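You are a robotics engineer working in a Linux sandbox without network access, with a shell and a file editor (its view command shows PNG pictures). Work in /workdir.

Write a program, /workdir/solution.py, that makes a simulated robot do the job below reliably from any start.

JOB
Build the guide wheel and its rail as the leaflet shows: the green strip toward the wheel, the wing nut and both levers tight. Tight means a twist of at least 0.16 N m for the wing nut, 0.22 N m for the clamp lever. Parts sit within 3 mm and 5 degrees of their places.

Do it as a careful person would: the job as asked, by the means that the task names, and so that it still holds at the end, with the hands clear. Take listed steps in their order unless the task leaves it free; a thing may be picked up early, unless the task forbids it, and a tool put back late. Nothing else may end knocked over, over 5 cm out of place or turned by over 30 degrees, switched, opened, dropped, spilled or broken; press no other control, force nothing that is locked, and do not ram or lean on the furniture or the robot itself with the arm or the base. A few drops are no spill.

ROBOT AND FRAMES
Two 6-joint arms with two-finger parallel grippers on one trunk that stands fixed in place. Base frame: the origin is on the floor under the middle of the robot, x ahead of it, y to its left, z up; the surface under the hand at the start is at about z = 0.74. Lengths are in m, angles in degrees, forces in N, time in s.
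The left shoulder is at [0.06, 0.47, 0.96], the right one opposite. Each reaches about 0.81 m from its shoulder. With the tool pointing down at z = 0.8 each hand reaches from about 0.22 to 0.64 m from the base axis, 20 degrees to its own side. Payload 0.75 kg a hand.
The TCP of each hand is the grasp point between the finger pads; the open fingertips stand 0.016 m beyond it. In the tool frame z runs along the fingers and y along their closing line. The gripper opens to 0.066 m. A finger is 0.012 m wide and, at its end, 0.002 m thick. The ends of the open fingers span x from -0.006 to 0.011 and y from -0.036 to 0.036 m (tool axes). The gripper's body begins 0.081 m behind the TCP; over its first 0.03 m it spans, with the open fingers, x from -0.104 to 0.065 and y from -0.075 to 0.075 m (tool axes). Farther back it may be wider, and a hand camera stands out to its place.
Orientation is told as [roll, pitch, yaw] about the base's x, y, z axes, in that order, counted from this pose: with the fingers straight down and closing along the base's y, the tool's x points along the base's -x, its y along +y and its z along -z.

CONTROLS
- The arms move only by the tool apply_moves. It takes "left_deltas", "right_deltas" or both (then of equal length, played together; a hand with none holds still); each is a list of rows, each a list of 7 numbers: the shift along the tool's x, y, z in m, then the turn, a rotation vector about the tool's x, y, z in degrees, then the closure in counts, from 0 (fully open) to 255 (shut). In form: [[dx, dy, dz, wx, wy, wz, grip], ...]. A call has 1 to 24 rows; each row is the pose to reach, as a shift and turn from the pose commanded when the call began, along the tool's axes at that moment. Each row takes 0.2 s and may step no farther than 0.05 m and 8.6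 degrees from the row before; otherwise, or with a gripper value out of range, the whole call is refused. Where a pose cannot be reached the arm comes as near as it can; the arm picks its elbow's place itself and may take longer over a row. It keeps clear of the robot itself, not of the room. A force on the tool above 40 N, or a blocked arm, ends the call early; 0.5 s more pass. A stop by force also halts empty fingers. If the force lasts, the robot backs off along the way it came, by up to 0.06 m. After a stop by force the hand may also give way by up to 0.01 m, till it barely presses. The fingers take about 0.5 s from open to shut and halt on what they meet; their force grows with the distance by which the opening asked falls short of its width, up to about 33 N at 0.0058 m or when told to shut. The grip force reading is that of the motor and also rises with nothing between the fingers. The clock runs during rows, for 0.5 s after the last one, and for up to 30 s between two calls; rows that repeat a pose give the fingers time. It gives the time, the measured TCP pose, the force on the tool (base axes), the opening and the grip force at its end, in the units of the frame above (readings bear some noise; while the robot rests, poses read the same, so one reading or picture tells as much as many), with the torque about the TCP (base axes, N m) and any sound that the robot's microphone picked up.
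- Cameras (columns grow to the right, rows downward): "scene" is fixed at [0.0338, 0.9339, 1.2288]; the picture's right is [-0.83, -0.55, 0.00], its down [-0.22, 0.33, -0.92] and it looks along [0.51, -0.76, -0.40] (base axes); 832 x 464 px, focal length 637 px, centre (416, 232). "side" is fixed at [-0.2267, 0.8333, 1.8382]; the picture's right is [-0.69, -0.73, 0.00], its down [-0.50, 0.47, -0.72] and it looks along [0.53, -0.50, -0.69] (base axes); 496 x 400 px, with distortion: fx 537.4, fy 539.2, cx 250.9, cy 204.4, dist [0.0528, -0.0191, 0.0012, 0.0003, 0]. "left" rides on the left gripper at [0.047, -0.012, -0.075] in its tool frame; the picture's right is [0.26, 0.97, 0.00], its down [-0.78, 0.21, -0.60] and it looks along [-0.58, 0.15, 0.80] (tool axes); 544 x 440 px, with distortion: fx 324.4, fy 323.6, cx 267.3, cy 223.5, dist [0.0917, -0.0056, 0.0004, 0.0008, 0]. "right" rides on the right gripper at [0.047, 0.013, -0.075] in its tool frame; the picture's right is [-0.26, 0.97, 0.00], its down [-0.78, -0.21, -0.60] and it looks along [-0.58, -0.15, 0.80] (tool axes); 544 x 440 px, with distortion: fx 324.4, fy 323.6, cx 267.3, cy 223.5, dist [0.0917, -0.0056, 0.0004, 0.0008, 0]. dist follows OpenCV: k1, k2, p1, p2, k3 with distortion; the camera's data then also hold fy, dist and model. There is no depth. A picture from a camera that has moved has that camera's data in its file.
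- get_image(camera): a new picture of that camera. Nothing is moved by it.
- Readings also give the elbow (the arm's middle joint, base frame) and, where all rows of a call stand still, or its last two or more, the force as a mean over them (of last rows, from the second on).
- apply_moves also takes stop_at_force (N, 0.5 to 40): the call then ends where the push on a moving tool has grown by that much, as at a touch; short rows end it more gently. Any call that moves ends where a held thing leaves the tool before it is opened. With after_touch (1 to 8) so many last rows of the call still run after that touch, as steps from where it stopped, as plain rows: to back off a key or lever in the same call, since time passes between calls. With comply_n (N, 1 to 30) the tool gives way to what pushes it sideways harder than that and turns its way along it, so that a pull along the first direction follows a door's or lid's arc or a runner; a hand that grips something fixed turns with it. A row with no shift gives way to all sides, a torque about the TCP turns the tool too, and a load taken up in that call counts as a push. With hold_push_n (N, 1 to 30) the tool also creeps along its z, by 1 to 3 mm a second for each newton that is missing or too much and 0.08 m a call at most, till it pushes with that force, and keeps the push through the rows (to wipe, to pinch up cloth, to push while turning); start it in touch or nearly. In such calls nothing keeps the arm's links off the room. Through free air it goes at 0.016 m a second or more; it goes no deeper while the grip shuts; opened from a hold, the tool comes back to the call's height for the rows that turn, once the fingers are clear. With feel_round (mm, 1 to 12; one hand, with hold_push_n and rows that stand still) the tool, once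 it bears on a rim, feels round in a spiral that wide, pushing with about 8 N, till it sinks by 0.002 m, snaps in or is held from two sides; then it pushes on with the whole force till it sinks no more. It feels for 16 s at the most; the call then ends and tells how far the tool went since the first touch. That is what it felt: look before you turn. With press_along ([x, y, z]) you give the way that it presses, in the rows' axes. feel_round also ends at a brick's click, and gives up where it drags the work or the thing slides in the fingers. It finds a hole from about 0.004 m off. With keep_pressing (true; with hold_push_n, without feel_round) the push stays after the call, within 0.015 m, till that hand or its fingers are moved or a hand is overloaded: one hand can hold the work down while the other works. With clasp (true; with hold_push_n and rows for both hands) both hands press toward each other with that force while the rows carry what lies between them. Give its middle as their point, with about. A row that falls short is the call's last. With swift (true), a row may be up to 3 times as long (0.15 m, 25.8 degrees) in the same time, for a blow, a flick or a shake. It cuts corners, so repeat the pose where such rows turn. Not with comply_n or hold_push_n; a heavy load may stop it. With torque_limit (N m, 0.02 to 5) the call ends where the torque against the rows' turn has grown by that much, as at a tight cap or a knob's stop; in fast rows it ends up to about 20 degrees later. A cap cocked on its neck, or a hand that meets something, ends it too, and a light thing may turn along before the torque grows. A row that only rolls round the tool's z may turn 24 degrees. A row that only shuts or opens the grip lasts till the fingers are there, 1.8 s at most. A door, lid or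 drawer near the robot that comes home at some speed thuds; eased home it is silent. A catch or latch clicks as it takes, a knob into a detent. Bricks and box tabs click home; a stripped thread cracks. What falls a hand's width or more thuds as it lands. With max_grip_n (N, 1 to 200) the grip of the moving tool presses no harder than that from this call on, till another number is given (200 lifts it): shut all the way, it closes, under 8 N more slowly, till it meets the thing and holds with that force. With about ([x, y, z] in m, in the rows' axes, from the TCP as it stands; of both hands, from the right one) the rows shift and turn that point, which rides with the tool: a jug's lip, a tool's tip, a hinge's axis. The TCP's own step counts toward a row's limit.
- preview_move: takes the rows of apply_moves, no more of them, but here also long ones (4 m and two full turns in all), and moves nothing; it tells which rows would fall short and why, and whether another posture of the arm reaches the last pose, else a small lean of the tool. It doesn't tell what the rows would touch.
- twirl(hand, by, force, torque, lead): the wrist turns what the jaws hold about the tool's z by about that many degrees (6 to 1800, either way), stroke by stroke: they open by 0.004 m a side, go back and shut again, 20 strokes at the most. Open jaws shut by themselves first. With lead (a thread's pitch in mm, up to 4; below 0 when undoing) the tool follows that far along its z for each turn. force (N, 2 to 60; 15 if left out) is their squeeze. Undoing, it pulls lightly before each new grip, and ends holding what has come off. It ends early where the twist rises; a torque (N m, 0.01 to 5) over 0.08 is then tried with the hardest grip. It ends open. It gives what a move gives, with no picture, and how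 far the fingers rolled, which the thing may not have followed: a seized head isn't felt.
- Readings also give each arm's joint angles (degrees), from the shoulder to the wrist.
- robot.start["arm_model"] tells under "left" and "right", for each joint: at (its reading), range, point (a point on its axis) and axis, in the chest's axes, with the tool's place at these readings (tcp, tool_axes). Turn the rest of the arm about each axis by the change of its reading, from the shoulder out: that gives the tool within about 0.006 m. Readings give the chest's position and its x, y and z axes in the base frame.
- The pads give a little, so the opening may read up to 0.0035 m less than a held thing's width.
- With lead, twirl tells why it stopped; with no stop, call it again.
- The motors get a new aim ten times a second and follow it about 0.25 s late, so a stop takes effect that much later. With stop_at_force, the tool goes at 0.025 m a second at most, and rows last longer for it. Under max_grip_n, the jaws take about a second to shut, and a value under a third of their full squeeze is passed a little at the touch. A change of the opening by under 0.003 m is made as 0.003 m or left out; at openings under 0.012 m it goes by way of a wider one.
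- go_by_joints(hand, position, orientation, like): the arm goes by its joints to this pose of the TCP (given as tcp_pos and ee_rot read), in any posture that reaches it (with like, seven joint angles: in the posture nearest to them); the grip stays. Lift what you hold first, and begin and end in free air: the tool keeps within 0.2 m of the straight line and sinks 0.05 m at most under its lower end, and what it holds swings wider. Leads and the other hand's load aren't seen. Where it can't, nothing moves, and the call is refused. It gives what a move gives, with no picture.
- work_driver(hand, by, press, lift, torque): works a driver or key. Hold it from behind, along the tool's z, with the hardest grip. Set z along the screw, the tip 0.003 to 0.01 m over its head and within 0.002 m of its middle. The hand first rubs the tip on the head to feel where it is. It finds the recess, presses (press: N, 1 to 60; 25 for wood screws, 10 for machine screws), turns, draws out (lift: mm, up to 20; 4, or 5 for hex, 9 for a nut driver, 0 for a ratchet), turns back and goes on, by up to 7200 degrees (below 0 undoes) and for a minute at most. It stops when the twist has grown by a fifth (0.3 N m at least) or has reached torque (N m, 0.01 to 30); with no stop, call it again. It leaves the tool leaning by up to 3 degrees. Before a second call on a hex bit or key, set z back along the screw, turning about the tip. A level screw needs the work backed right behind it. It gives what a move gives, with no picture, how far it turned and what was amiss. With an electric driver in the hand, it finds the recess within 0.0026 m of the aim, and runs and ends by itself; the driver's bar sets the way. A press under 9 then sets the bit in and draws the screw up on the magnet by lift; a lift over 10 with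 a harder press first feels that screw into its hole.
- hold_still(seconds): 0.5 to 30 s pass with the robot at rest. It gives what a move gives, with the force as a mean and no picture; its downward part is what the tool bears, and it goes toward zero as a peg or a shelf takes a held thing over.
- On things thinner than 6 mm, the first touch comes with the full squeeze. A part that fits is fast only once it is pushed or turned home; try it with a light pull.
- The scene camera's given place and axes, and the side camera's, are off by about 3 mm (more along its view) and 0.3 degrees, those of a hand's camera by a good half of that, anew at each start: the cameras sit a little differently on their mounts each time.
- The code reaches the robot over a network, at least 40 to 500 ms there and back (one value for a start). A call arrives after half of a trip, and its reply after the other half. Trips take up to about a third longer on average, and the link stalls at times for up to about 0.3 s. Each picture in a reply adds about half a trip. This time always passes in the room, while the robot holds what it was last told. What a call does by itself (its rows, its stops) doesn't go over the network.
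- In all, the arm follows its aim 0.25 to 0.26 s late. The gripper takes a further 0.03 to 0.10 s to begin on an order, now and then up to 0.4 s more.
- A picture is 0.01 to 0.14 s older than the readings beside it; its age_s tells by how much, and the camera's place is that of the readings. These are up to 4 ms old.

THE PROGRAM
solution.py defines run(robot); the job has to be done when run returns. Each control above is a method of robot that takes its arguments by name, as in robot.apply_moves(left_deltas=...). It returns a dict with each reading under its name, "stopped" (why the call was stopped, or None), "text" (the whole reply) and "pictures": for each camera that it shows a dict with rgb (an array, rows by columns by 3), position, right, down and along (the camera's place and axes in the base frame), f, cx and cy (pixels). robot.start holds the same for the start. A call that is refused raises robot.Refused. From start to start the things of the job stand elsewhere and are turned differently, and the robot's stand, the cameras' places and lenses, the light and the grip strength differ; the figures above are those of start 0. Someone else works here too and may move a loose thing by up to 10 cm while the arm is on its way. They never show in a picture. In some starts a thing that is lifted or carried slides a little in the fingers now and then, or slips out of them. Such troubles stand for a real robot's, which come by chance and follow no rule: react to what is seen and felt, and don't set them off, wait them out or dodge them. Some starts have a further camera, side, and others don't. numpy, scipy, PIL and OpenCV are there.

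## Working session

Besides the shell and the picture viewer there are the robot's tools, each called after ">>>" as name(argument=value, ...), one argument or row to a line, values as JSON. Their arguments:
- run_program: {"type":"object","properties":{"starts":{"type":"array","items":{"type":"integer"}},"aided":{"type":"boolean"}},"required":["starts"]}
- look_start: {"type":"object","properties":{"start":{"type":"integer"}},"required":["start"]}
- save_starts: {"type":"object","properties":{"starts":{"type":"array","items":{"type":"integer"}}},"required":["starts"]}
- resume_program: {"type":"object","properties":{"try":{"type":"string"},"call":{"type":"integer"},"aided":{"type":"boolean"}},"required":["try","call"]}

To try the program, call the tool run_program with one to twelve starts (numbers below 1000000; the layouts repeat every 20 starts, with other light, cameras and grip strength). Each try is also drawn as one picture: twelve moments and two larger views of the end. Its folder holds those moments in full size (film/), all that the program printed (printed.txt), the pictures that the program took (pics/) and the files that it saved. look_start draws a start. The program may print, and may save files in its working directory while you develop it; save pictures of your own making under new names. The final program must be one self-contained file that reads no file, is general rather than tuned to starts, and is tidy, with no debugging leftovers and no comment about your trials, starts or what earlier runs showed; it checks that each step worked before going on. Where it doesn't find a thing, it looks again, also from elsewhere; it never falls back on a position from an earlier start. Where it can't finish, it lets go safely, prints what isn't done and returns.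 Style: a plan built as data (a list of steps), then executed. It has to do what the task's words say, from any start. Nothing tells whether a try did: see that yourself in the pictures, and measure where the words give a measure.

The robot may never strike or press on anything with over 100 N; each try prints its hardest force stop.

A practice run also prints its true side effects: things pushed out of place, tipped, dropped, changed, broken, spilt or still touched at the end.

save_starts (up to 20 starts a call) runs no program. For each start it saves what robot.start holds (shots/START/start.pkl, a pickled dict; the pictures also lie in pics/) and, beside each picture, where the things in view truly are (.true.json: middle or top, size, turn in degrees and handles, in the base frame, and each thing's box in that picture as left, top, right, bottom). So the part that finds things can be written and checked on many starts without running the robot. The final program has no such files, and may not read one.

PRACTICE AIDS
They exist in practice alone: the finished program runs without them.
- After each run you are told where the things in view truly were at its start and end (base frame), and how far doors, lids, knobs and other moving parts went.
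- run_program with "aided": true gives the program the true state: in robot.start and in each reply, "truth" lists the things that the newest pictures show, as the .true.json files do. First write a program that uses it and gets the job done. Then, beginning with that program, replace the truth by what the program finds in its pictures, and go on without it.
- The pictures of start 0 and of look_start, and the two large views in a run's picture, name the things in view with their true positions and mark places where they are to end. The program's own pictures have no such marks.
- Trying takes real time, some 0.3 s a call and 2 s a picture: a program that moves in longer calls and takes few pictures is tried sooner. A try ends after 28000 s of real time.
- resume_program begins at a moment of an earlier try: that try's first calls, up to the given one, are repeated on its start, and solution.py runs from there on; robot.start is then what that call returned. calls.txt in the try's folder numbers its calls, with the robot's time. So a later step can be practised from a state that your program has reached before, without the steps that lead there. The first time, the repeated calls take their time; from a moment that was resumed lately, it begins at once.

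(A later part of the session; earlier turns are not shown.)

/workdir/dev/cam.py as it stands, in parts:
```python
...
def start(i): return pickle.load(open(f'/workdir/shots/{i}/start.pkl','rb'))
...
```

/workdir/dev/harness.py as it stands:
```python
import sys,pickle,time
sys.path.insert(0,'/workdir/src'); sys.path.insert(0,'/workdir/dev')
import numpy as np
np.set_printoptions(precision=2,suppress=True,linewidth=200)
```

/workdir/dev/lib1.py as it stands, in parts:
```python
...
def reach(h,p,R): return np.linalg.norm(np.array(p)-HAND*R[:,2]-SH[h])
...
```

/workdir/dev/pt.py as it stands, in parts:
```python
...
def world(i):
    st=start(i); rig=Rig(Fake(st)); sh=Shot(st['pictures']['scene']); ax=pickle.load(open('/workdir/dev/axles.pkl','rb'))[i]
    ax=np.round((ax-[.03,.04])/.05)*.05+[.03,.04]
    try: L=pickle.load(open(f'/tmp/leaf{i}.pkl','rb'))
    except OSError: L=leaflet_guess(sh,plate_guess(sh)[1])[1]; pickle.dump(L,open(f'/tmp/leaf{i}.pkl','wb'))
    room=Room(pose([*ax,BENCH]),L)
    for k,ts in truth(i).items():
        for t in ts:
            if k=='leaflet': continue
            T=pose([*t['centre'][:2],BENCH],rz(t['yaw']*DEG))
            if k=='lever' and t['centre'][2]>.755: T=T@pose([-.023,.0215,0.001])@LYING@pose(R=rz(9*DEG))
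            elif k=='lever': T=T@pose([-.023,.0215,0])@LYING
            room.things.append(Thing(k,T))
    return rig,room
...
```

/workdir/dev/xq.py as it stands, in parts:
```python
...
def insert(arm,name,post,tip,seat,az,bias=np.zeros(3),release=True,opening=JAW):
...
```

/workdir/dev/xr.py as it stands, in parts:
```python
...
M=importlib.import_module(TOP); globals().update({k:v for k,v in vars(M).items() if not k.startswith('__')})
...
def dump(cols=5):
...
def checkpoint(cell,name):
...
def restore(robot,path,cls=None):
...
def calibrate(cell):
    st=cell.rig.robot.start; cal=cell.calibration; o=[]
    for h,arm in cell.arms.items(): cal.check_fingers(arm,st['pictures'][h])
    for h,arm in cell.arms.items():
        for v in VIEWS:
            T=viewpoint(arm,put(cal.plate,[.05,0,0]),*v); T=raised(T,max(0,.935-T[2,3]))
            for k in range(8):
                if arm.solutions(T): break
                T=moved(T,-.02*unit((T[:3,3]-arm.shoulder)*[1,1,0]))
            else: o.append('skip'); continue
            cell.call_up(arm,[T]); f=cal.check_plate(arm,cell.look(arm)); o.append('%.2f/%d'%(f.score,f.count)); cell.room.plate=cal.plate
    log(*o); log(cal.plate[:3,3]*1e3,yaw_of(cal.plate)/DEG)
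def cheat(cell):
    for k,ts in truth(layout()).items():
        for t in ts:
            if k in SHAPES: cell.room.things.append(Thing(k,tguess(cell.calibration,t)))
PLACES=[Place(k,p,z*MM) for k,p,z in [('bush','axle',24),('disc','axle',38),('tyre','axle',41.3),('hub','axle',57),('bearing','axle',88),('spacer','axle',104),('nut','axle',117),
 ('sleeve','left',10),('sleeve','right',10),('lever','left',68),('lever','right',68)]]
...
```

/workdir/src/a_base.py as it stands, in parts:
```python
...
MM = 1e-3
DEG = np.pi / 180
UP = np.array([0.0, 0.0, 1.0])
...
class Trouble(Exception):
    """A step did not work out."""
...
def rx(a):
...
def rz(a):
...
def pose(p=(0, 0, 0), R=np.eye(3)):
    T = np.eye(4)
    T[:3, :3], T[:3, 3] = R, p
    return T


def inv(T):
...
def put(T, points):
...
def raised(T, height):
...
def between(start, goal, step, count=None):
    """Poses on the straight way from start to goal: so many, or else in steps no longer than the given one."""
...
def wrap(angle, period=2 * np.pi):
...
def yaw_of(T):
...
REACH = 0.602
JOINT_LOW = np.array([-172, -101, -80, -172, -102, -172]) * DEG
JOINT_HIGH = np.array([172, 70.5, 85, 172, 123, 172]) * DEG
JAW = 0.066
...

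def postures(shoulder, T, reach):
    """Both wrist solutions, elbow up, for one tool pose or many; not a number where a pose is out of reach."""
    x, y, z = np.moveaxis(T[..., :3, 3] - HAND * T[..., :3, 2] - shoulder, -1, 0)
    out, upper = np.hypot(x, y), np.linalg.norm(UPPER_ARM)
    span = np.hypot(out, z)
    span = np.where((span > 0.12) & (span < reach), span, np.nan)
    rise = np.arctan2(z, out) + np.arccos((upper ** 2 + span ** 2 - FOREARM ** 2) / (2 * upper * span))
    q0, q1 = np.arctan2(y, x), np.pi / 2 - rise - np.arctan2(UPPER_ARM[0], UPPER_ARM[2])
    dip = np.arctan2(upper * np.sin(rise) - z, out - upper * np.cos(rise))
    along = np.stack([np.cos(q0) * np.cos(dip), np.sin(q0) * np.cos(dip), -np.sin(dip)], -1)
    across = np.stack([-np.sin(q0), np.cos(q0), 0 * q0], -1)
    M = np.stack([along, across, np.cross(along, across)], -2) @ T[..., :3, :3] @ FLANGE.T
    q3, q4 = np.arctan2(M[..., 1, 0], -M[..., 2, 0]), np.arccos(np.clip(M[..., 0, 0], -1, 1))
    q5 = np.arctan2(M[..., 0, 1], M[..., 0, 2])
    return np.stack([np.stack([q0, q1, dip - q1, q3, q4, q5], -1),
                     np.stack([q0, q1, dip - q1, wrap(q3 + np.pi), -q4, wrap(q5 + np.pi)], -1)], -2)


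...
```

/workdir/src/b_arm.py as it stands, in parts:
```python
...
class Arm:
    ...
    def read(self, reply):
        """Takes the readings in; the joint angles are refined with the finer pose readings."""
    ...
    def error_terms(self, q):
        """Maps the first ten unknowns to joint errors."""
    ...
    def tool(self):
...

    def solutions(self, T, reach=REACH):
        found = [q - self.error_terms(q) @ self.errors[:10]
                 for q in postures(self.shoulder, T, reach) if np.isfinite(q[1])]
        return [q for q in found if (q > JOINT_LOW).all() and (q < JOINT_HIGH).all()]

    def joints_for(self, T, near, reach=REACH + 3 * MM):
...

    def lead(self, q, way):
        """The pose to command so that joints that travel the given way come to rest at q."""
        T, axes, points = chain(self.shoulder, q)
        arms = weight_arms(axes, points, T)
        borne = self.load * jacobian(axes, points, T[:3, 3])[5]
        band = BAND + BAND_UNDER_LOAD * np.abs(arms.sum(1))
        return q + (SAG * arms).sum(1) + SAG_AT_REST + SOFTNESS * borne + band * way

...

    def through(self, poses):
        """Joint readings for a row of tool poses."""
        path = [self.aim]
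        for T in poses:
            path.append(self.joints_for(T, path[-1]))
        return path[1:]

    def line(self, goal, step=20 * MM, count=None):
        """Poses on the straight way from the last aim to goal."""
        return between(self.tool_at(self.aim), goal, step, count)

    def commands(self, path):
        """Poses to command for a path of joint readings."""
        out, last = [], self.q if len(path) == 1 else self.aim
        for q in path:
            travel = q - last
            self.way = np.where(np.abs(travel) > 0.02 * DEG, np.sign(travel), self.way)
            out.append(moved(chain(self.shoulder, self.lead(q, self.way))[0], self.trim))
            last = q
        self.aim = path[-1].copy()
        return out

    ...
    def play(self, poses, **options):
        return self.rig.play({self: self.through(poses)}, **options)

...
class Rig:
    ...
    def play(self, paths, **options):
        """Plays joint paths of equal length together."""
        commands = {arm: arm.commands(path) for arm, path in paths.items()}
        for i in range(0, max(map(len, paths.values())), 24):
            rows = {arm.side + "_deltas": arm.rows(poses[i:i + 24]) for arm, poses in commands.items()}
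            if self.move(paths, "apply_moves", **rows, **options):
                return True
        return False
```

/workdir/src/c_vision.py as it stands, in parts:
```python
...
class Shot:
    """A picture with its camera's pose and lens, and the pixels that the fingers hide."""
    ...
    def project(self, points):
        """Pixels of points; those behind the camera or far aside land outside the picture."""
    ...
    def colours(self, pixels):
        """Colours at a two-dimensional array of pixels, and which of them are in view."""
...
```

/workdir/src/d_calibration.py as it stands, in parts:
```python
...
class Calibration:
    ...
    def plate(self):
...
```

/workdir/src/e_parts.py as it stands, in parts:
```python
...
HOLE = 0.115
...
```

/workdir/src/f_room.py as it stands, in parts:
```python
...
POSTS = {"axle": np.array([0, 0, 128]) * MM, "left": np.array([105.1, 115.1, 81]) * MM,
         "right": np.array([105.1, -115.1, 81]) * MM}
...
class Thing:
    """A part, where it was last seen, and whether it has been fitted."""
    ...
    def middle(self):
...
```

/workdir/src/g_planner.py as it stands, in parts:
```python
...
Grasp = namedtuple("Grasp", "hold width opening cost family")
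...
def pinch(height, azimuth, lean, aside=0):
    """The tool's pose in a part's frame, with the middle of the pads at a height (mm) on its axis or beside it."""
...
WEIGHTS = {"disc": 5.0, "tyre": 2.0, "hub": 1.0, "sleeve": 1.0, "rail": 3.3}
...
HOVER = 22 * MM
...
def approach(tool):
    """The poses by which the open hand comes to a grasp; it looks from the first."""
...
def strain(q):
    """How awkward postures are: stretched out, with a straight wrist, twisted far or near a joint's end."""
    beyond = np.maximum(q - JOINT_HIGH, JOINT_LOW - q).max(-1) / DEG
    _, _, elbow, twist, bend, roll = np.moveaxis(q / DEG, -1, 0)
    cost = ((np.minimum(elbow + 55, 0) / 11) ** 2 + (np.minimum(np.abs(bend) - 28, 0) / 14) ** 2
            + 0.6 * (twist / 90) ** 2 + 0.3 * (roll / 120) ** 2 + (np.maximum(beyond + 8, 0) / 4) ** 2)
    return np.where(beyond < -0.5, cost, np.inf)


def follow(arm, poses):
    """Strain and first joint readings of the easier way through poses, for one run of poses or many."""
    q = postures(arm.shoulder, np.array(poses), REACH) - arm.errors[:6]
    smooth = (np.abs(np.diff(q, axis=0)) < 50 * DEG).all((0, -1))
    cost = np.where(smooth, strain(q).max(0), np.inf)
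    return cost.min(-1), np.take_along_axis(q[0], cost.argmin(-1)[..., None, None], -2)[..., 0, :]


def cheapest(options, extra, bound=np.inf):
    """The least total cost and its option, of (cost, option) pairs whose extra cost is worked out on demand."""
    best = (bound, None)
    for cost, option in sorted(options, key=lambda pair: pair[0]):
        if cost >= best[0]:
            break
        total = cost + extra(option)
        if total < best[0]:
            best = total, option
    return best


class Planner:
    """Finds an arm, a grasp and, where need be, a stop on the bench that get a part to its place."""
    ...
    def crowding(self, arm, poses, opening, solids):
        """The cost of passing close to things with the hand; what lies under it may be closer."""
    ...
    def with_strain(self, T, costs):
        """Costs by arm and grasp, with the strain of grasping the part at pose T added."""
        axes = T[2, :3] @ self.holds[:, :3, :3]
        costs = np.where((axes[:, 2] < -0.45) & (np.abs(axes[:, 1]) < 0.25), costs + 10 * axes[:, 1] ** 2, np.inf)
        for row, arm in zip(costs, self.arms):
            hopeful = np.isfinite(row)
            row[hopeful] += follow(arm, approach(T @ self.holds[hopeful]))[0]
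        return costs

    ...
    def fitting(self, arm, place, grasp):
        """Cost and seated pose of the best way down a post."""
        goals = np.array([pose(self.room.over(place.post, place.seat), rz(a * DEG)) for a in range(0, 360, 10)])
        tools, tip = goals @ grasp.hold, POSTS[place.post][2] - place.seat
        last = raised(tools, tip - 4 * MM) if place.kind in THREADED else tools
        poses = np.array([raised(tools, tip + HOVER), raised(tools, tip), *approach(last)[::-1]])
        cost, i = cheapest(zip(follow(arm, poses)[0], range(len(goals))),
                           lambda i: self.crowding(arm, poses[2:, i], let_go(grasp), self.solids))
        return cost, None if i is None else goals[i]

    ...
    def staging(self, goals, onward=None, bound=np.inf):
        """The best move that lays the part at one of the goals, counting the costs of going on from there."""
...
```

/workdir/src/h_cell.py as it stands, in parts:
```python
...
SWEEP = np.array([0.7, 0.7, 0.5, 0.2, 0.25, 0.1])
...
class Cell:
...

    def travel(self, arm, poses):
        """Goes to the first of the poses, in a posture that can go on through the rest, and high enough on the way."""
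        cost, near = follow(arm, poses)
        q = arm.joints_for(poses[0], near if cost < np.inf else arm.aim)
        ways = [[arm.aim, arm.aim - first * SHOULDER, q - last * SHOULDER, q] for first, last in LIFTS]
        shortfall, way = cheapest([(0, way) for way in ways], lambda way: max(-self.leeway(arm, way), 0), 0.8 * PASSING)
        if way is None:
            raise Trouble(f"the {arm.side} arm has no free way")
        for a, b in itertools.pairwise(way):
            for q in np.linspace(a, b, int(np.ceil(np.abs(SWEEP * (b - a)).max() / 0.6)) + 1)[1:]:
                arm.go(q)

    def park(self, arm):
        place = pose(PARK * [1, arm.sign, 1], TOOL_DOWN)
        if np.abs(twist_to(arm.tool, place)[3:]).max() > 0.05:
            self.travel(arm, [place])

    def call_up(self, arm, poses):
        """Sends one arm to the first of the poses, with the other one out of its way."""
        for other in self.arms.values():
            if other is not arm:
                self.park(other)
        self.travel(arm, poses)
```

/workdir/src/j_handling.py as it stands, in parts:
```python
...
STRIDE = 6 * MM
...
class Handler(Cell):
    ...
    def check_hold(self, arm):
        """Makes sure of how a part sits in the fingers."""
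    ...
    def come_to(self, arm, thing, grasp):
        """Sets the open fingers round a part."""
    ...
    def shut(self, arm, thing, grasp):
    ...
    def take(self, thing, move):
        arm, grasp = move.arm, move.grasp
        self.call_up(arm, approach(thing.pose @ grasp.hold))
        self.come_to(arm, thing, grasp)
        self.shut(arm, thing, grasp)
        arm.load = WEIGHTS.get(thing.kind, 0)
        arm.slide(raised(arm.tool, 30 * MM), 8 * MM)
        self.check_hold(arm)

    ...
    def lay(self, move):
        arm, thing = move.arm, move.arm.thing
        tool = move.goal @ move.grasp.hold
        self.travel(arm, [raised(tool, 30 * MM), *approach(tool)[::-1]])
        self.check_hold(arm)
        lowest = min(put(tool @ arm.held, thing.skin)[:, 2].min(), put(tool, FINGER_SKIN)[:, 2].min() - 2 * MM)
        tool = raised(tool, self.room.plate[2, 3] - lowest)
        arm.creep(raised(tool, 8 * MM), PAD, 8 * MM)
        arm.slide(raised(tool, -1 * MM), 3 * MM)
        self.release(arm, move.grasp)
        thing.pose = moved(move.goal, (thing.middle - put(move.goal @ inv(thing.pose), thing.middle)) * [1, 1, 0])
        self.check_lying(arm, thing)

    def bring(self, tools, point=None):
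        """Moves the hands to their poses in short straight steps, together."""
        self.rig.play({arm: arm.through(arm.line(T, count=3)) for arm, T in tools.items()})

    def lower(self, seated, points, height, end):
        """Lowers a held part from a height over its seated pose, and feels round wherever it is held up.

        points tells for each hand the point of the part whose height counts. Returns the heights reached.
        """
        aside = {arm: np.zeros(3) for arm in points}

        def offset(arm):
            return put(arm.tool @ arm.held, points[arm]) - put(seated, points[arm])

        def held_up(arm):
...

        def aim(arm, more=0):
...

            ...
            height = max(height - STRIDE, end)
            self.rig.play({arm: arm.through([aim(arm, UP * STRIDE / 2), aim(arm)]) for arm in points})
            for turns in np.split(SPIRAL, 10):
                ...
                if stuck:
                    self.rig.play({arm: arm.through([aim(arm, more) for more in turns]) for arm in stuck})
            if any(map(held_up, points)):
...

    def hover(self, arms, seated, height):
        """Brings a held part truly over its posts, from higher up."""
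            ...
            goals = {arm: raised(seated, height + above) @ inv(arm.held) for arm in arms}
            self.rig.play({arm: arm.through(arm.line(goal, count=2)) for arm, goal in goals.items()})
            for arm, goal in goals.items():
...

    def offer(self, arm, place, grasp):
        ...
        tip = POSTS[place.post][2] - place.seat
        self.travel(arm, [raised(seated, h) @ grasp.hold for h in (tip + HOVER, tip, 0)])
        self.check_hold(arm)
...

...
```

>>> resume_program(
  try="019_start8",
  call=97,
)

```text
start 8: the program ran to its end; ended at 131 s after 30 calls; force stops 0; side effects: gw sleeve1 is still touched; picture: runs/020_start8/film.png
truly, at the start (base frame, m): bronze bush middle [0.371, -0.316, 0.747], turned 131.0 degrees; wheel disc middle [0.514, 0.172, 0.765], turned -91.0 degrees; wheel tyre middle [0.701, 0.26, 0.758], turned 41.0 degrees; wheel hub middle [0.532, 0.4, 0.759], turned -24.0 degrees; ball bearing middle [0.367, -0.404, 0.748], turned 31.0 degrees; black spacer middle [0.41, 0.005, 0.746], turned -166.0 degrees; guide rail middle [0.565, -0.344, 0.748], turned -6.0 degrees; post sleeve middle [0.406, -0.542, 0.761], turned -64.0 degrees; post sleeve middle [0.621, -0.437, 0.761], turned -30.0 degrees; wing nut middle [0.416, 0.311, 0.752], turned 1.0 degrees; clamp lever middle [0.691, -0.261, 0.752], turned 113.0 degrees; clamp lever middle [0.598, -0.573, 0.752], turned 94.0 degrees
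truly, at the end (base frame, m): bronze bush middle [0.371, -0.316, 0.747], turned 131.0 degrees; wheel disc middle [0.514, 0.172, 0.765], turned -91.0 degrees; wheel tyre middle [0.701, 0.26, 0.758], turned 41.0 degrees; wheel hub middle [0.532, 0.4, 0.759], turned -24.0 degrees; ball bearing middle [0.367, -0.404, 0.748], turned 31.0 degrees; black spacer middle [0.41, 0.005, 0.746], turned -166.0 degrees; guide rail middle [0.565, -0.344, 0.748], turned -6.0 degrees; post sleeve middle [0.406, -0.542, 0.761], turned -64.0 degrees; post sleeve middle [0.545, 0.197, 0.954], turned 52.0 degrees; wing nut middle [0.416, 0.311, 0.752], turned 1.0 degrees; clamp lever middle [0.691, -0.261, 0.752], turned 113.0 degrees; clamp lever middle [0.598, -0.573, 0.752], turned 94.0 degrees; leaflet middle [0.884, -0.054, 0.873], turned -96.0 degrees
42. 206. 972.] 1.2
no (-20, 25, -15, 29, 0.5, -25) go_by_joints was refused: it found no way there; nothing moved
ok (-20, 15, 21, 64, -23, -50) [-20.   14.9  21.1  63.8 -23.  -49.7] [541. 204. 974.] 1.0
no (-20, 25, -15, 29, 8, -25) go_by_joints was refused: it found no way there; nothing moved
ok (-20, 15, 21, 64, -23, -50) [-20.1  15.   21.   64.2 -23.1 -50.1] [540. 203. 973.] 0.9
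ok (-20, 25, -15, 29, -4, -25) [-19.9  24.9 -15.1  30.9  -4.3 -26.6] [ 687.  218. 1133.] 1.7
ok (-20, 15, 21, 64, -23, -50) [-20.1  14.9  20.8  64.2 -22.9 -50.5] [541. 203. 975.] 1.9
no (-20, 25, -15, -6, 31, 0) go_by_joints was refused: it found no way there; nothing moved
ok (-20, 15, 21, 64, -23, -50) [-20.1  15.   21.1  63.2 -23.2 -49.2] [540. 203. 974.] 0.9
no (-20, 25, -15, 174, -31, 170) go_by_joints was refused: it found no way there; nothing moved
no (-20, 25, -15, -6, 31, 0) go_by_joints was refused: it found no way there; nothing moved
no (-20, 55, -60, 0, 40, 0) go_by_joints was refused: it found no way there; nothing moved
no (-20, 55, -66, 0, 40, 0) go_by_joints was refused: it found no way there; nothing moved
no (-20, 55, -70, 0, 40, 0) go_by_joints was refused: it found no way there; nothing moved
no (-20, 55, -74, 0, 40, 0) go_by_joints was refused: it found no way there; nothing moved
no (-20, 55, -77, 0, 40, 0) go_by_joints was refused: it found no way there; nothing moved
no (-20, 66, -62, 0, 10, 0) go_by_joints was refused: it found no way there; nothing moved
no (-20, 69, -62, 0, 10, 0) go_by_joints was refused: it found no way there; nothing moved
no (-20, 70.5, -62, 0, 10, 0) go_by_joints was refused: it found no way there; nothing moved
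no (-20, 71.5, -62, 0, 10, 0) go_by_joints was refused: it found no way there; nothing moved
no (-20, 73, -62, 0, 10, 0) go_by_joints was refused: it found no way there; nothing moved
no (-20, 30, -30, 0, 60, 0) go_by_joints was refused: it found no way there; nothing moved
no (-20, 30, -30, 0, 60, 165) go_by_joints was refused: it found no way there; nothing moved
no (-20, 30, -30, 0, 60, -165) go_by_joints was refused: it found no way there; nothing moved
no (60, 30, -30, 0, 60, 0) go_by_joints was refused: it found no way there; nothing moved
no (-50, 30, -30, 0, 60, 0) go_by_joints was refused: it found no way there; nothing moved
no (-50, 30, -30, 100, 60, 0) go_by_joints was refused: it found no way there; nothing moved
no (-50, 30, -30, -100, 60, 0) go_by_joints was refused: it found no way there; nothing moved
```

```bash
cd /workdir; cat > solution.py <<'E'
import sys; sys.path.insert(0,'/workdir/dev')
from xr import *
def run(robot):
    cell=restore(robot,'018_start8/cal'); a=cell.arms['left']; cell.park(cell.arms['right'])
    def go(*q):
        t=cell.rig.robot.last and cell.rig.robot.last['clock']
        try: a.go(np.array(q)*DEG); print('ok',*q,(a.q/DEG).round(1),(a.tool[:3,3]*1e3).round(),t and round(cell.rig.robot.last['clock']-t,1))
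        except Trouble as e: print('no',*q)
    go(-20,15,21,64,-23,-50)
    go(-20,25,-15,29,8,-25); go(-20,15,21,64,-23,-50)
    go(-20,25,-15,-6,31,0); go(-20,15,21,64,-23,-50)
    go(-20,25,-15,174,-31,170); go(-20,25,-15,-6,31,0)
    for q2 in (-66,-74,-77): go(-20,55,q2,0,40,0)
    for q1 in (69,70.5,71.5,73): go(-20,q1,-62,0,10,0)
    go(-20,30,-30,0,60,0); go(-20,30,-30,0,60,165); go(-20,30,-30,0,60,-165); go(60,30,-30,0,60,0); go(-50,30,-30,0,60,0); go(-50,30,-30,100,60,0); go(-50,30,-30,-100,60,0)
E
```

```text
(no output)
```

>>> resume_program(
  try="018_start8",
  call=52,
)

```text
start 8: the program ran to its end; ended at 115 s after 23 calls; force stops 1, the hardest at 40 N; side effects: none; picture: runs/021_start8/film.png
truly, at the start (base frame, m): bronze bush middle [0.371, -0.316, 0.747], turned 131.0 degrees; wheel disc middle [0.514, 0.172, 0.765], turned -91.0 degrees; wheel tyre middle [0.701, 0.26, 0.758], turned 41.0 degrees; wheel hub middle [0.532, 0.4, 0.759], turned -24.0 degrees; ball bearing middle [0.367, -0.404, 0.748], turned 31.0 degrees; black spacer middle [0.41, 0.005, 0.746], turned -166.0 degrees; guide rail middle [0.565, -0.344, 0.748], turned -6.0 degrees; post sleeve middle [0.406, -0.542, 0.761], turned -64.0 degrees; post sleeve middle [0.621, -0.437, 0.761], turned -30.0 degrees; wing nut middle [0.416, 0.311, 0.752], turned 1.0 degrees; clamp lever middle [0.691, -0.261, 0.752], turned 113.0 degrees; clamp lever middle [0.598, -0.573, 0.752], turned 94.0 degrees
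truly, at the end (base frame, m): bronze bush middle [0.371, -0.316, 0.747], turned 131.0 degrees; wheel disc middle [0.514, 0.172, 0.765], turned -91.0 degrees; wheel tyre middle [0.701, 0.26, 0.758], turned 41.0 degrees; wheel hub middle [0.532, 0.4, 0.759], turned -24.0 degrees; ball bearing middle [0.367, -0.404, 0.748], turned 31.0 degrees; black spacer middle [0.41, 0.005, 0.746], turned -166.0 degrees; guide rail middle [0.565, -0.344, 0.748], turned -6.0 degrees; post sleeve middle [0.406, -0.542, 0.761], turned -64.0 degrees; post sleeve middle [0.621, -0.437, 0.761], turned -30.0 degrees; wing nut middle [0.416, 0.311, 0.752], turned 1.0 degrees; clamp lever middle [0.691, -0.261, 0.752], turned 113.0 degrees; clamp lever middle [0.598, -0.573, 0.752], turned 94.0 degrees
ok -20 15 21 64 -23 -50 [-20.   15.   21.   64.8 -22.9 -51. ] [540. 204. 972.] 2.9
ok -20 25 -15 29 8 -25 [-20.1  25.  -14.8  30.5   8.  -26.2] [ 688.  241. 1095.] 1.5
ok -20 15 21 64 -23 -50 [-19.9  14.9  21.   64.2 -22.6 -50.1] [542. 206. 973.] 1.5
ok -20 25 -15 -6 31 0 [-20.   25.  -14.7  -5.9  30.6  -0.1] [ 646.  239. 1022.] 2.2
ok -20 15 21 64 -23 -50 [-19.9  15.   21.   63.9 -22.8 -49.9] [541. 205. 973.] 2.1
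ok -20 25 -15 174 -31 170 [-20.1  25.  -14.9 173.  -31.1 169.8] [ 640.  238. 1017.] 3.6
ok -20 25 -15 -6 31 0 [-20.   25.5 -15.1  -6.3  31.2   0.3] [ 646.  238. 1018.] 4.3
ok -20 55 -66 0 40 0 [-20.1  54.7 -65.2  -0.3  39.8   0.1] [ 762.  205. 1041.] 1.8
ok -20 55 -74 0 40 0 [-20.   55.6 -75.2   0.4  40.8  -0.3] [ 764.  207. 1107.] 0.9
ok -20 55 -77 0 40 0 [-20.   53.2 -75.   -0.4  38.6   0.6] [ 759.  207. 1145.] 0.8
ok -20 69 -62 0 10 0 [-20.1  68.8 -61.5  -0.2   9.8   0.1] [797. 185. 915.] 1.4
ok -20 70.5 -62 0 10 0 [-20.   70.1 -61.6  -1.5   9.8   1.5] [797. 186. 899.] 0.8
ok -20 71.5 -62 0 10 0 [-20.   70.1 -60.2   1.1   8.9  -1.2] [795. 188. 888.] 0.8
no -20 73 -62 0 10 0
no -20 30 -30 0 60 0
ok -20 30 -30 0 60 165 [-19.8  30.  -29.8  -0.   59.8 165.1] [ 629.  264. 1015.] 2.8
ok -20 30 -30 0 60 -165 [ -20.    30.2  -30.2    0.1   60.1 -165. ] [ 628.  262. 1015.] 5.0
ok 60 30 -30 0 60 0 [ 60.1  30.  -29.8  -0.1  59.7   0.1] [ 363.  994. 1015.] 2.9
ok -50 30 -30 0 60 0 [-50.2  31.6 -29.9   0.   60.2  -0.3] [446.   4. 998.] 3.1
ok -50 30 -30 100 60 0 [-50.   29.9 -30.3  99.9  59.8   0.4] [ 569.  102. 1230.] 2.7
ok -50 30 -30 -100 60 0 [ -49.7   30.1  -29.8 -100.2   60.5   -0.1] [ 308. -107. 1204.] 4.7
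```

```bash
cd /workdir; cat runs/015_start6/printed.txt | cut -c1-200 | tail -42; cat > /tmp/d.py <<'E'
import sys; sys.path.insert(0,'/workdir/dev')
from pt import *
for i in range(20):
    rig,room=world(i); sh=Shot(start(i)['pictures']['side']); r=[t for t in room.things if t.kind=='rail'][0]
    g=[]
    for s in (1,-1):
        c=sh.colours(sh.project(put(r.pose,[[x,s*.015,.016] for x in np.linspace(-.1,.1,20)]))[None])[0][0].mean(0); g.append((c[1]-c[0]))
    print(i,'%.0f'%(yaw_of(r.pose)/DEG),np.round(g),end=' | ')
E
python3 /tmp/d.py
```

```text
   see nut 0.54/116 [0.3 0.2 0. ] [-0.4  0.3 -0.4] sd [0.23 0.24 0.27]
   held [ 7.8 -0.  19.2] tilt [ 0.2 -0.1]
above      n299 t448 tcp [427.3 -11.6 895.4] err [-0.4 -0.1  4.6] [ 0.1 -0.2  0.2] F [2.1, -3.9, 3.8] T [0.2, 0.23, 0.06] w 0.0227 26.2   
checkpoint nut_above call 300
z          n301 t452 tcp [427.  -12.3 889.7] err [-0.7 -0.7 -1.1] [ 0.  -0.2 -0.1] F [2.0, -4.6, 4.1] T [0.18, 0.24, 0.04] w 0.0227 25.9   
     part [ -0.6  -0.7 128.9]
z          n302 t453 tcp [427.2 -12.6 888.4] err [-0.5 -1.   1.5] [-0.  -0.3 -0.1] F [1.3, -1.7, 6.2] T [0.21, 0.02, 0.05] w 0.0227 25.7   
     part [ -0.4  -1.  127.5]
z          n303 t455 tcp [427.3 -12.3 888.1] err [-0.4 -0.7  4.3] [ 0.  -0.3 -0.1] F [-5.4, 9.1, 6.4] T [0.04, 0.0, -0.01] w 0.0227 26.1   
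     part [ -0.3  -0.7 127.3]
z          n304 t456 tcp [427.6 -11.7 885.3] err [-0.1 -0.1  4.5] [ 0.1 -0.2 -0.1] F [2.2, -5.5, 12.4] T [0.31, 0.29, 0.08] w 0.0227 26.3   
     part [ -0.   -0.  124.5]
   see nut 0.50/116 [ 0.2  0.3 -0.3] [-0.5  0.1  0.3] sd [0.32 0.1  0.27]
   held [ 8.1 -0.  19. ] tilt [ 0.1 -0.3]
a30        n308 t461 tcp [427.4 -11.7 885.5] err [-0.6  0.1  4.8] [ 0.1 -0.1 -0.1] F [8.4, -13.2, 3.6] T [0.47, -0.02, 0.1] w 0.0227 26.5   
     part [ -0.2   0.  124.7]
a15        n309 t463 tcp [427.4 -11.5 885.4] err [-0.6  0.5  4.7] [ 0.1 -0.2  0.1] F [8.4, -10.9, 3.7] T [0.33, 0.18, 0.08] w 0.0227 25.9   
     part [ -0.2   0.2 124.6]
a0         n310 t464 tcp [427.6 -11.5 885.2] err [-0.2  0.6  4.5] [-0.1 -0.1  0.1] F [8.9, -11.1, 3.5] T [0.39, 0.16, 0.01] w 0.0227 26.1   
     part [  0.    0.3 124.4]
a-15       n311 t466 tcp [427.8 -11.7 885.3] err [0.1 0.6 4.6] [-0.3 -0.  -0.1] F [-13.9, 16.9, 5.4] T [0.08, -0.34, 0.09] w 0.0231 26.0   
     part [  0.2   0.1 124.5]
a-30       n312 t467 tcp [427.8 -11.8 885.2] err [0.3 0.6 4.5] [ 0.1  0.1 -0. ] F [-15.0, 16.7, 4.8] T [-0.01, -0.35, 0.05] w 0.0231 25.9   
     part [  0.3   0.3 124.4]
a-45       n313 t468 tcp [427.7 -11.9 885.1] err [0.3 0.6 4.4] [-0.1  0.   0. ] F [-15.3, 17.1, 3.3] T [-0.08, -0.41, 0.11] w 0.0231 25.8   
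     part [  0.2   0.1 124.3]
0061, -0.4749, 1.2607]
left joints allow a turn about the tool's z of: [120.0, -230.0]
chest position: [0.0, 0.0001, 0.96]
chest axes: [[1.0, 0.0, 0.0001], [0.0, 1.0, -0.0001], [-0.0001, 0.0001, 1.0]]   see nut 0.45/118 [0.3 0.1 0.2] [0.  0.4 0.1] sd [0.11 0.33 0.27]
   held [ 8.4 -0.  18.7] tilt [ 0.2 -0.2]
checkpoint nut_turned call 317
up         n318 t475 tcp [427.5 -11.8 885.2] err [ 0.2  0.9 -1.3] [ 0.2  0.3 -0.1] F [-6.8, 7.1, -11.3] T [-0.33, -0.35, 0.13] w 0.0231 26.4   
     part [  0.    0.3 124.4]
up         n319 t476 tcp [427.5 -11.7 885.3] err [ 0.2  1.  -5.3] [0.5 0.1 0. ] F [3.0, -4.1, -11.8] T [-0.39, -0.06, 0.05] w 0.0231 26.0   
     part [  0.1   0.4 124.5]
up         n320 t478 tcp [427.4 -11.5 885.3] err [ 0.1  1.2 -9.2] [ 0.7  0.  -0. ] F [-4.3, 2.4, -17.8] T [-0.41, -0.19, 0.11] w 0.0231 26.3   
     part [  0.    0.8 124.5]
up         n321 t480 tcp [427.6 -10.4 888.9] err [  0.3   2.3 -11.7] [ 1.1  0.1 -0. ] F [-7.0, 7.7, -19.5] T [-0.37, -0.15, 0.09] w 0.0231 25.5   
     part [  0.2   2.  128. ]
   see nut 0.45/118 [0.6 0.  0.2] [-0.2 -1.  -3. ] sd [0.11 0.37 0.3 ]
   held [ 8.4 -0.1 21.9] tilt [ 0.1 -1.8]
0 -72 [-2. 34.] | 1 104 [ 6. 23.] | 2 -3 [ 4. 45.] | 3 -92 [ 7. 41.] | 4 0 [13. 58.] | 5 -169 [ 8. 69.] | 6 -2 [13. 82.] | 7 2 [-8. 73.] | 8 -6 [-4. 42.] | 9 -9 [ 2. 65.] | 10 9 [-8. 53.] | 11 87 [-6. 45.] | 12 0 [-5. 35.] | 13 -10 [18. -2.] | 14 -79 [ 9. 55.] | 15 -6 [-2. 52.] | 16 179 [ 0. 46.] | 17 178 [-17.  50.] | 18 177 [ 9. 53.] | 19 4 [ 3. 60.] | 
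```

```bash
cd /workdir; python3 - <<'E'
s=open('src/a_base.py').read()
s=s.replace('''"""Both wrist solutions, elbow up, for one tool pose or many; not a number where a pose is out of reach."""''','''"""Joint angles, elbow up and wrist bent forward, for one tool pose or many; not a number if out of reach."""''')
s=s.replace('''    q5 = np.arctan2(M[..., 0, 1], M[..., 0, 2])
    return np.stack([np.stack([q0, q1, dip - q1, q3, q4, q5], -1),
                     np.stack([q0, q1, dip - q1, wrap(q3 + np.pi), -q4, wrap(q5 + np.pi)], -1)], -2)
''','''    return np.stack([q0, q1, dip - q1, q3, q4, np.arctan2(M[..., 0, 1], M[..., 0, 2])], -1)
''')
s=s.replace("JOINT_LOW = np.array([-172, -101, -80, -172, -102, -172]) * DEG","JOINT_LOW = np.array([-172, -101, -80, -172, 4, -172]) * DEG")
s=s.replace("JOINT_HIGH = np.array([172, 70.5, 85, 172, 123, 172]) * DEG","JOINT_HIGH = np.array([172, 69.8, 85, 172, 123, 172]) * DEG")
s=s.replace("def postures(shoulder, T, reach):","def postures(shoulder, T, reach=REACH):")
open('src/a_base.py','w').write(s)
s=open('src/b_arm.py').read()
a=s.index("    def solutions("); b=s.index("    def lead(")
s=s[:a]+'''    def joints_for(self, T):
        q = postures(self.shoulder, T, REACH + 3 * MM)
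        if np.isfinite(q).all():
            q = q - self.error_terms(q) @ self.errors[:10]
            if np.maximum(q - JOINT_HIGH, JOINT_LOW - q).max() < 1.5 * DEG:
                return np.minimum(q, JOINT_HIGH)
        raise Trouble(f"the {self.side} arm cannot reach a pose")

'''+s[b:]
a=s.index("    def through("); b=s.index("    def line(")
s=s[:a]+s[b:]
s=s.replace('''    def commands(self, path):
        """Poses to command for a path of joint readings."""
        out, last = [], self.q if len(path) == 1 else self.aim
''','''    def commands(self, poses):
        """What to command for the tool to pass through poses."""
        path = [self.joints_for(T) for T in poses]
        out, last = [], self.q if len(path) == 1 else self.aim
''')
s=s.replace("return self.rig.play({self: self.through(poses)}, **options)","return self.rig.play({self: poses}, **options)")
s=s.replace('"""Plays joint paths of equal length together."""','"""Takes the tools of one or both arms through equally many poses."""')
open('src/b_arm.py','w').write(s)
s=open('src/g_planner.py').read()
a=s.index("def follow("); b=s.index("def cheapest(")
s=s[:a]+'''def follow(arm, poses):
    """The strain of passing through poses, for one run of poses or many side by side."""
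    q = postures(arm.shoulder, np.array(poses)) - arm.errors[:6]
    smooth = (np.abs(np.diff(q, axis=0)) < 50 * DEG).all((0, -1))
    return np.where(smooth, strain(q).max(0), np.inf)


'''+s[b:]
s=s.replace("self.holds[hopeful]))[0]","self.holds[hopeful]))").replace("zip(follow(arm, poses)[0], range","zip(follow(arm, poses), range")
s=s.replace("(np.minimum(np.abs(bend) - 28, 0) / 14) ** 2","(np.minimum(bend - 28, 0) / 14) ** 2")
s=s.replace("    beyond = np.maximum(q - JOINT_HIGH, JOINT_LOW - q).max(-1) / DEG\n","    beyond = np.maximum(q - JOINT_HIGH, JOINT_LOW - q).max(-1) / DEG\n")
s=s.replace("return np.where(beyond < -0.5, cost, np.inf)","return np.where(beyond < 0, cost, np.inf)")
open('src/g_planner.py','w').write(s)
s=open('src/h_cell.py').read()
s=s.replace('''    def travel(self, arm, poses):
        """Goes to the first of the poses, in a posture that can go on through the rest, and high enough on the way."""
        cost, near = follow(arm, poses)
        q = arm.joints_for(poses[0], near if cost < np.inf else arm.aim)
''','''    def travel(self, arm, goal):
        """Goes to a tool pose by the joints, with the shoulder raised on the way as far as it takes."""
        q = arm.joints_for(goal)
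''')
s=s.replace("int(np.ceil(np.abs(SWEEP * (b - a)).max() / 0.6)) + 1","int(np.ceil(np.abs(b - a).max() / (75 * DEG))) + 1")
s=s.replace("self.travel(arm, [place])","self.travel(arm, place)")
s=s.replace('''    def call_up(self, arm, poses):
        """Sends one arm to the first of the poses, with the other one out of its way."""''','''    def call_up(self, arm, goal):
        """Sends one arm to a tool pose, with the other one out of its way."""''').replace("self.travel(arm, poses)","self.travel(arm, goal)")
open('src/h_cell.py','w').write(s)
s=open('src/j_handling.py').read()
s=s.replace("self.call_up(arm, approach(thing.pose @ grasp.hold))","self.call_up(arm, approach(thing.pose @ grasp.hold)[0])")
s=s.replace("self.travel(arm, [raised(tool, 30 * MM), *approach(tool)[::-1]])","self.travel(arm, raised(tool, 30 * MM))")
s=s.replace("self.travel(arm, [raised(seated, h) @ grasp.hold for h in (tip + HOVER, tip, 0)])","self.travel(arm, raised(seated, tip + HOVER) @ grasp.hold)")
a=s.index("    def bring("); b=s.index("    def lower(")
s=s[:a]+s[b:]
s=s.replace("arm.through([aim(arm, UP * STRIDE / 2), aim(arm)])","[aim(arm, UP * STRIDE / 2), aim(arm)]").replace("arm.through([aim(arm, more) for more in turns])","[aim(arm, more) for more in turns]").replace("arm.through(arm.line(goal, count=2))","arm.line(goal, count=2)")
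open('src/j_handling.py','w').write(s)
s=open('dev/xr.py').read()
s=s.replace("if arm.solutions(T): break","if np.isfinite(follow(arm,[T])): break").replace("cell.call_up(arm,[T])","cell.call_up(arm,T)")
open('dev/xr.py','w').write(s)
s=open('dev/xq.py').read()
s=s.replace("    return T\nPICS","    if t['name'].endswith('rail'): T=T@pose(R=rz(np.pi))\n    return T\nPICS")
open('dev/xq.py','w').write(s)
s=open('dev/pt.py').read()
s=s.replace("            room.things.append","            if k=='rail': T=T@pose(R=rz(np.pi))\n            room.things.append")
open('dev/pt.py','w').write(s)
E
cat > src/k_rail.py <<'E'
from j_handling import *  # DEV


# ---------------------------------------------------------------- the rail

RAIL_SEAT = 52 * MM
RAIL_TIP = POSTS["left"][2] - RAIL_SEAT
ACROSS = rz(np.pi / 2)


def end_grasp(arm, lean):
    """A pinch near the arm's own end of the rail, with the fingers leaning toward its middle."""
    hold = pose([arm.sign * 133 * MM, 4.3 * MM, 0]) @ pinch(13.5, 90 + 90 * arm.sign, lean)
    return Grasp(hold, 35 * MM, 56 * MM, ((lean - 25) / 15) ** 2, False)


def entry(roll):
    """The height over its seat that the rail gets down to while it is rolled."""
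    return max(RAIL_TIP - 2.5 * MM - (9.2 * np.cos(roll) - 8.2) * MM / (np.sin(roll) + 1e-9), -3 * MM)


class RailFitter(Handler):
    """Lays the rail ready in front of the wheel, and lifts it onto the studs with both hands."""

    def rail_way(self, lying, goal):
        """The rail's poses from where it lies, over the wheel, to above the studs."""
        over = [pose(put(self.room.plate, [x, 0, 0.165]), goal[:3, :3]) for x in (-0.06, 0.06)]
        corners = [raised(lying, 30 * MM), raised(lying, 0.14), *over, raised(goal, RAIL_TIP + HOVER)]
        return [T for a, b in itertools.pairwise(corners) for T in between(a, b, 12 * MM)]

    def rail_plan(self, rail, lying):
        """Cost, grasps and roll: where the studs are far off, the rail is rolled toward the robot as far as need be."""
        seated = self.room.plate @ pose([POSTS["left"][0], 0, RAIL_SEAT], ACROSS)
        planner = Planner(self.room, self.arms, rail)
        for roll in np.arange(0, 27, 1.5) * DEG:
            goal = seated @ pose(R=rx(-roll))
            way = np.array([lying, *self.rail_way(lying, goal), raised(goal, max(entry(roll), 0))])
            found = {arm: cheapest([(grasp.cost + follow(arm, way @ grasp.hold), grasp)
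                                    for grasp in (end_grasp(arm, lean) for lean in range(20, 56, 5))],
                                   lambda grasp: planner.crowding(arm, approach(lying @ grasp.hold), grasp.opening,
                                                                  planner.solids))
                     for arm in self.arms.values()}
            total = sum(cost for cost, _ in found.values())
            if total < np.inf:
                return total + roll / DEG, {arm: grasp for arm, (_, grasp) in found.items()}, roll, seated
        return np.inf, None, None, seated

    def stage_rail(self, rail):
        goals = [self.room.plate @ pose([-0.135, y, 0], ACROSS) for y in (0, -0.03, 0.03, -0.06, 0.06)]
        cost, move = Planner(self.room, self.arms, rail).staging(goals[:1])
        self.take(rail, move)
        self.lay(move)

    def lift_rail(self, rail):
        cost, grasps, roll, seated = self.rail_plan(rail, rail.pose)
        for arm, grasp in grasps.items():
            self.travel(arm, approach(rail.pose @ grasp.hold)[0])
        seen = {}
        for arm, grasp in grasps.items():
            self.come_to(arm, rail, grasp)
            seen[arm] = rail.pose
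        for arm, grasp in grasps.items():
            rail.pose = seen[arm]
            self.shut(arm, rail, grasp)
            arm.load = WEIGHTS["rail"] / 2
        self.rig.play({arm: between(arm.tool, raised(arm.tool, 30 * MM), 0, 4) for arm in grasps})
        for arm in grasps:
            self.check_hold(arm)
        goal = seated @ pose(R=rx(-roll))
        way = np.array(self.rail_way(rail.pose, goal))
        self.rig.play({arm: way @ inv(arm.held) for arm in grasps})
        for arm in grasps:
            self.check_hold(arm)
        return grasps, roll, seated

    def seat_rail(self, rail, grasps, roll, seated):
        goal = seated @ pose(R=rx(-roll))
        holes = {arm: np.array([arm.sign * HOLE, 0, 0]) for arm in grasps}
        self.hover(holes, goal, RAIL_TIP)
        reached = self.lower(goal, holes, RAIL_TIP + 3 * MM, entry(roll))
        return reached
E
cat > solution.py <<'E'
import sys; sys.path.insert(0,'/workdir/dev')
from xr import *
def run(robot):
    try:
        cell=restore(robot,'018_start0/sleeves',RailFitter); rail=[t for t in cell.room.things if t.kind=='rail'][0]; rail.pose=rail.pose@pose(R=rz(np.pi))
        cell.stage_rail(rail); checkpoint(cell,'staged')
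        g,roll,seated=cell.lift_rail(rail); print('roll',roll/DEG); cell.keep=(g,roll,seated); checkpoint(cell,'over')
        print(cell.seat_rail(rail,g,roll,seated)); checkpoint(cell,'in')
        for a in g: cell.check_hold(a)
    except Trouble as e: print(e,*LOG[-3:],sep='\n')
    finally: dump()
E
cat > /tmp/d.py <<'E'
import sys; sys.path.insert(0,'/workdir/dev')
from pt import *
from k_rail import *
for i in range(20):
    rig,room=world(i); c=RailFitter.__new__(RailFitter); c.rig,c.arms,c.room=rig,rig.arms,room
    rail=[t for t in room.things if t.kind=='rail'][0]; room.things=[rail]+[Thing(p.kind,pose(room.over(p.post,p.seat))) for p in PLACES[:9]]
    L=room.plate@pose([-.135,0,0],ACROSS); t0=time.time()
    cost,g,roll,_=c.rail_plan(rail,L); cs,m=Planner(room,rig.arms,rail).staging([L])
    print(i,'%.1f'%cost,roll and roll/DEG,g and [round(np.degrees(np.arccos(-x.hold[2,2]))) for x in g.values()],'stage %.1f'%cs,m and m.arm.side,'%.1fs'%(time.time()-t0))
E
python3 /tmp/d.py
```

```text
0 13.0 7.499999999999999 [20, 45] stage 1.3 left 0.3s
1 12.5 3.0 [45, 40] stage 0.4 right 0.2s
2 1.3 0.0 [20, 20] stage 0.5 right 0.2s
3 2.2 0.0 [35, 20] stage 2.2 right 0.2s
4 1.9 0.0 [30, 20] stage 0.5 right 0.2s
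5 1.0 0.0 [25, 20] stage 0.0 right 0.2s
6 1.4 0.0 [20, 20] stage 0.5 right 0.2s
7 1.4 0.0 [20, 20] stage 0.5 right 0.1s
8 27.3 19.5 [50, 20] stage 0.4 right 0.5s
9 1.4 0.0 [20, 20] stage 0.5 right 0.2s
10 1.0 0.0 [25, 20] stage 0.5 right 0.1s
11 1.3 0.0 [20, 20] stage 0.5 right 0.2s
12 1.4 0.0 [20, 20] stage 0.5 right 0.2s
13 1.4 0.0 [20, 20] stage 0.5 right 0.2s
14 5.0 0.0 [20, 45] stage 0.9 right 0.2s
15 1.4 0.0 [20, 30] stage 0.5 right 0.2s
16 2.1 0.0 [35, 20] stage 0.1 right 0.1s
17 1.4 0.0 [20, 30] stage 0.0 right 0.1s
18 1.0 0.0 [25, 20] stage 0.0 right 0.1s
19 16.2 10.5 [45, 20] stage 0.5 right 0.3s
```

>>> resume_program(
  try="018_start0",
  call=167,
)

```text
start 0: the program ran to its end; ended at 369 s after 79 calls; force stops 0; side effects: gw rail is still touched; picture: runs/022_start0/film.png
truly, at the start (base frame, m): bronze bush middle [0.598, -0.293, 0.747], turned 45.0 degrees; wheel disc middle [0.427, 0.284, 0.765], turned -8.0 degrees; wheel tyre middle [0.697, 0.314, 0.758], turned 126.0 degrees; wheel hub middle [0.612, 0.506, 0.759], turned -145.0 degrees; ball bearing middle [0.457, -0.197, 0.748], turned 131.0 degrees; black spacer middle [0.392, 0.447, 0.746], turned 92.0 degrees; guide rail middle [0.414, -0.01, 0.748], turned -72.0 degrees; post sleeve middle [0.727, -0.249, 0.761], turned 106.0 degrees; post sleeve middle [0.608, -0.159, 0.761], turned -164.0 degrees; wing nut middle [0.474, 0.481, 0.752], turned 76.0 degrees; clamp lever middle [0.533, -0.444, 0.752], turned 165.0 degrees; clamp lever middle [0.693, -0.415, 0.752], turned -139.0 degrees
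truly, at the end (base frame, m): bronze bush middle [0.598, -0.293, 0.747], turned 45.0 degrees; wheel disc middle [0.48, 0.304, 0.765], turned -10.0 degrees; wheel tyre middle [0.697, 0.314, 0.758], turned 126.0 degrees; wheel hub middle [0.612, 0.506, 0.759], turned -145.0 degrees; ball bearing middle [0.457, -0.197, 0.748], turned 131.0 degrees; black spacer middle [0.392, 0.447, 0.746], turned 92.0 degrees; guide rail middle [0.632, 0.039, 0.827], turned -91.0 degrees; post sleeve middle [0.635, -0.074, 0.771], turned 119.0 degrees; post sleeve middle [0.635, 0.155, 0.771], turned -53.0 degrees; wing nut middle [0.474, 0.481, 0.752], turned 76.0 degrees; clamp lever middle [0.533, -0.444, 0.752], turned 165.0 degrees; clamp lever middle [0.693, -0.415, 0.752], turned -139.0 degrees; leaflet middle [0.916, -0.014, 0.873], turned -90.0 degrees
checkpoint staged call 194
roll 9.0
checkpoint over call 227
[np.float64(0.030883447401174213), np.float64(0.026966945781375262)]
checkpoint in call 242
```

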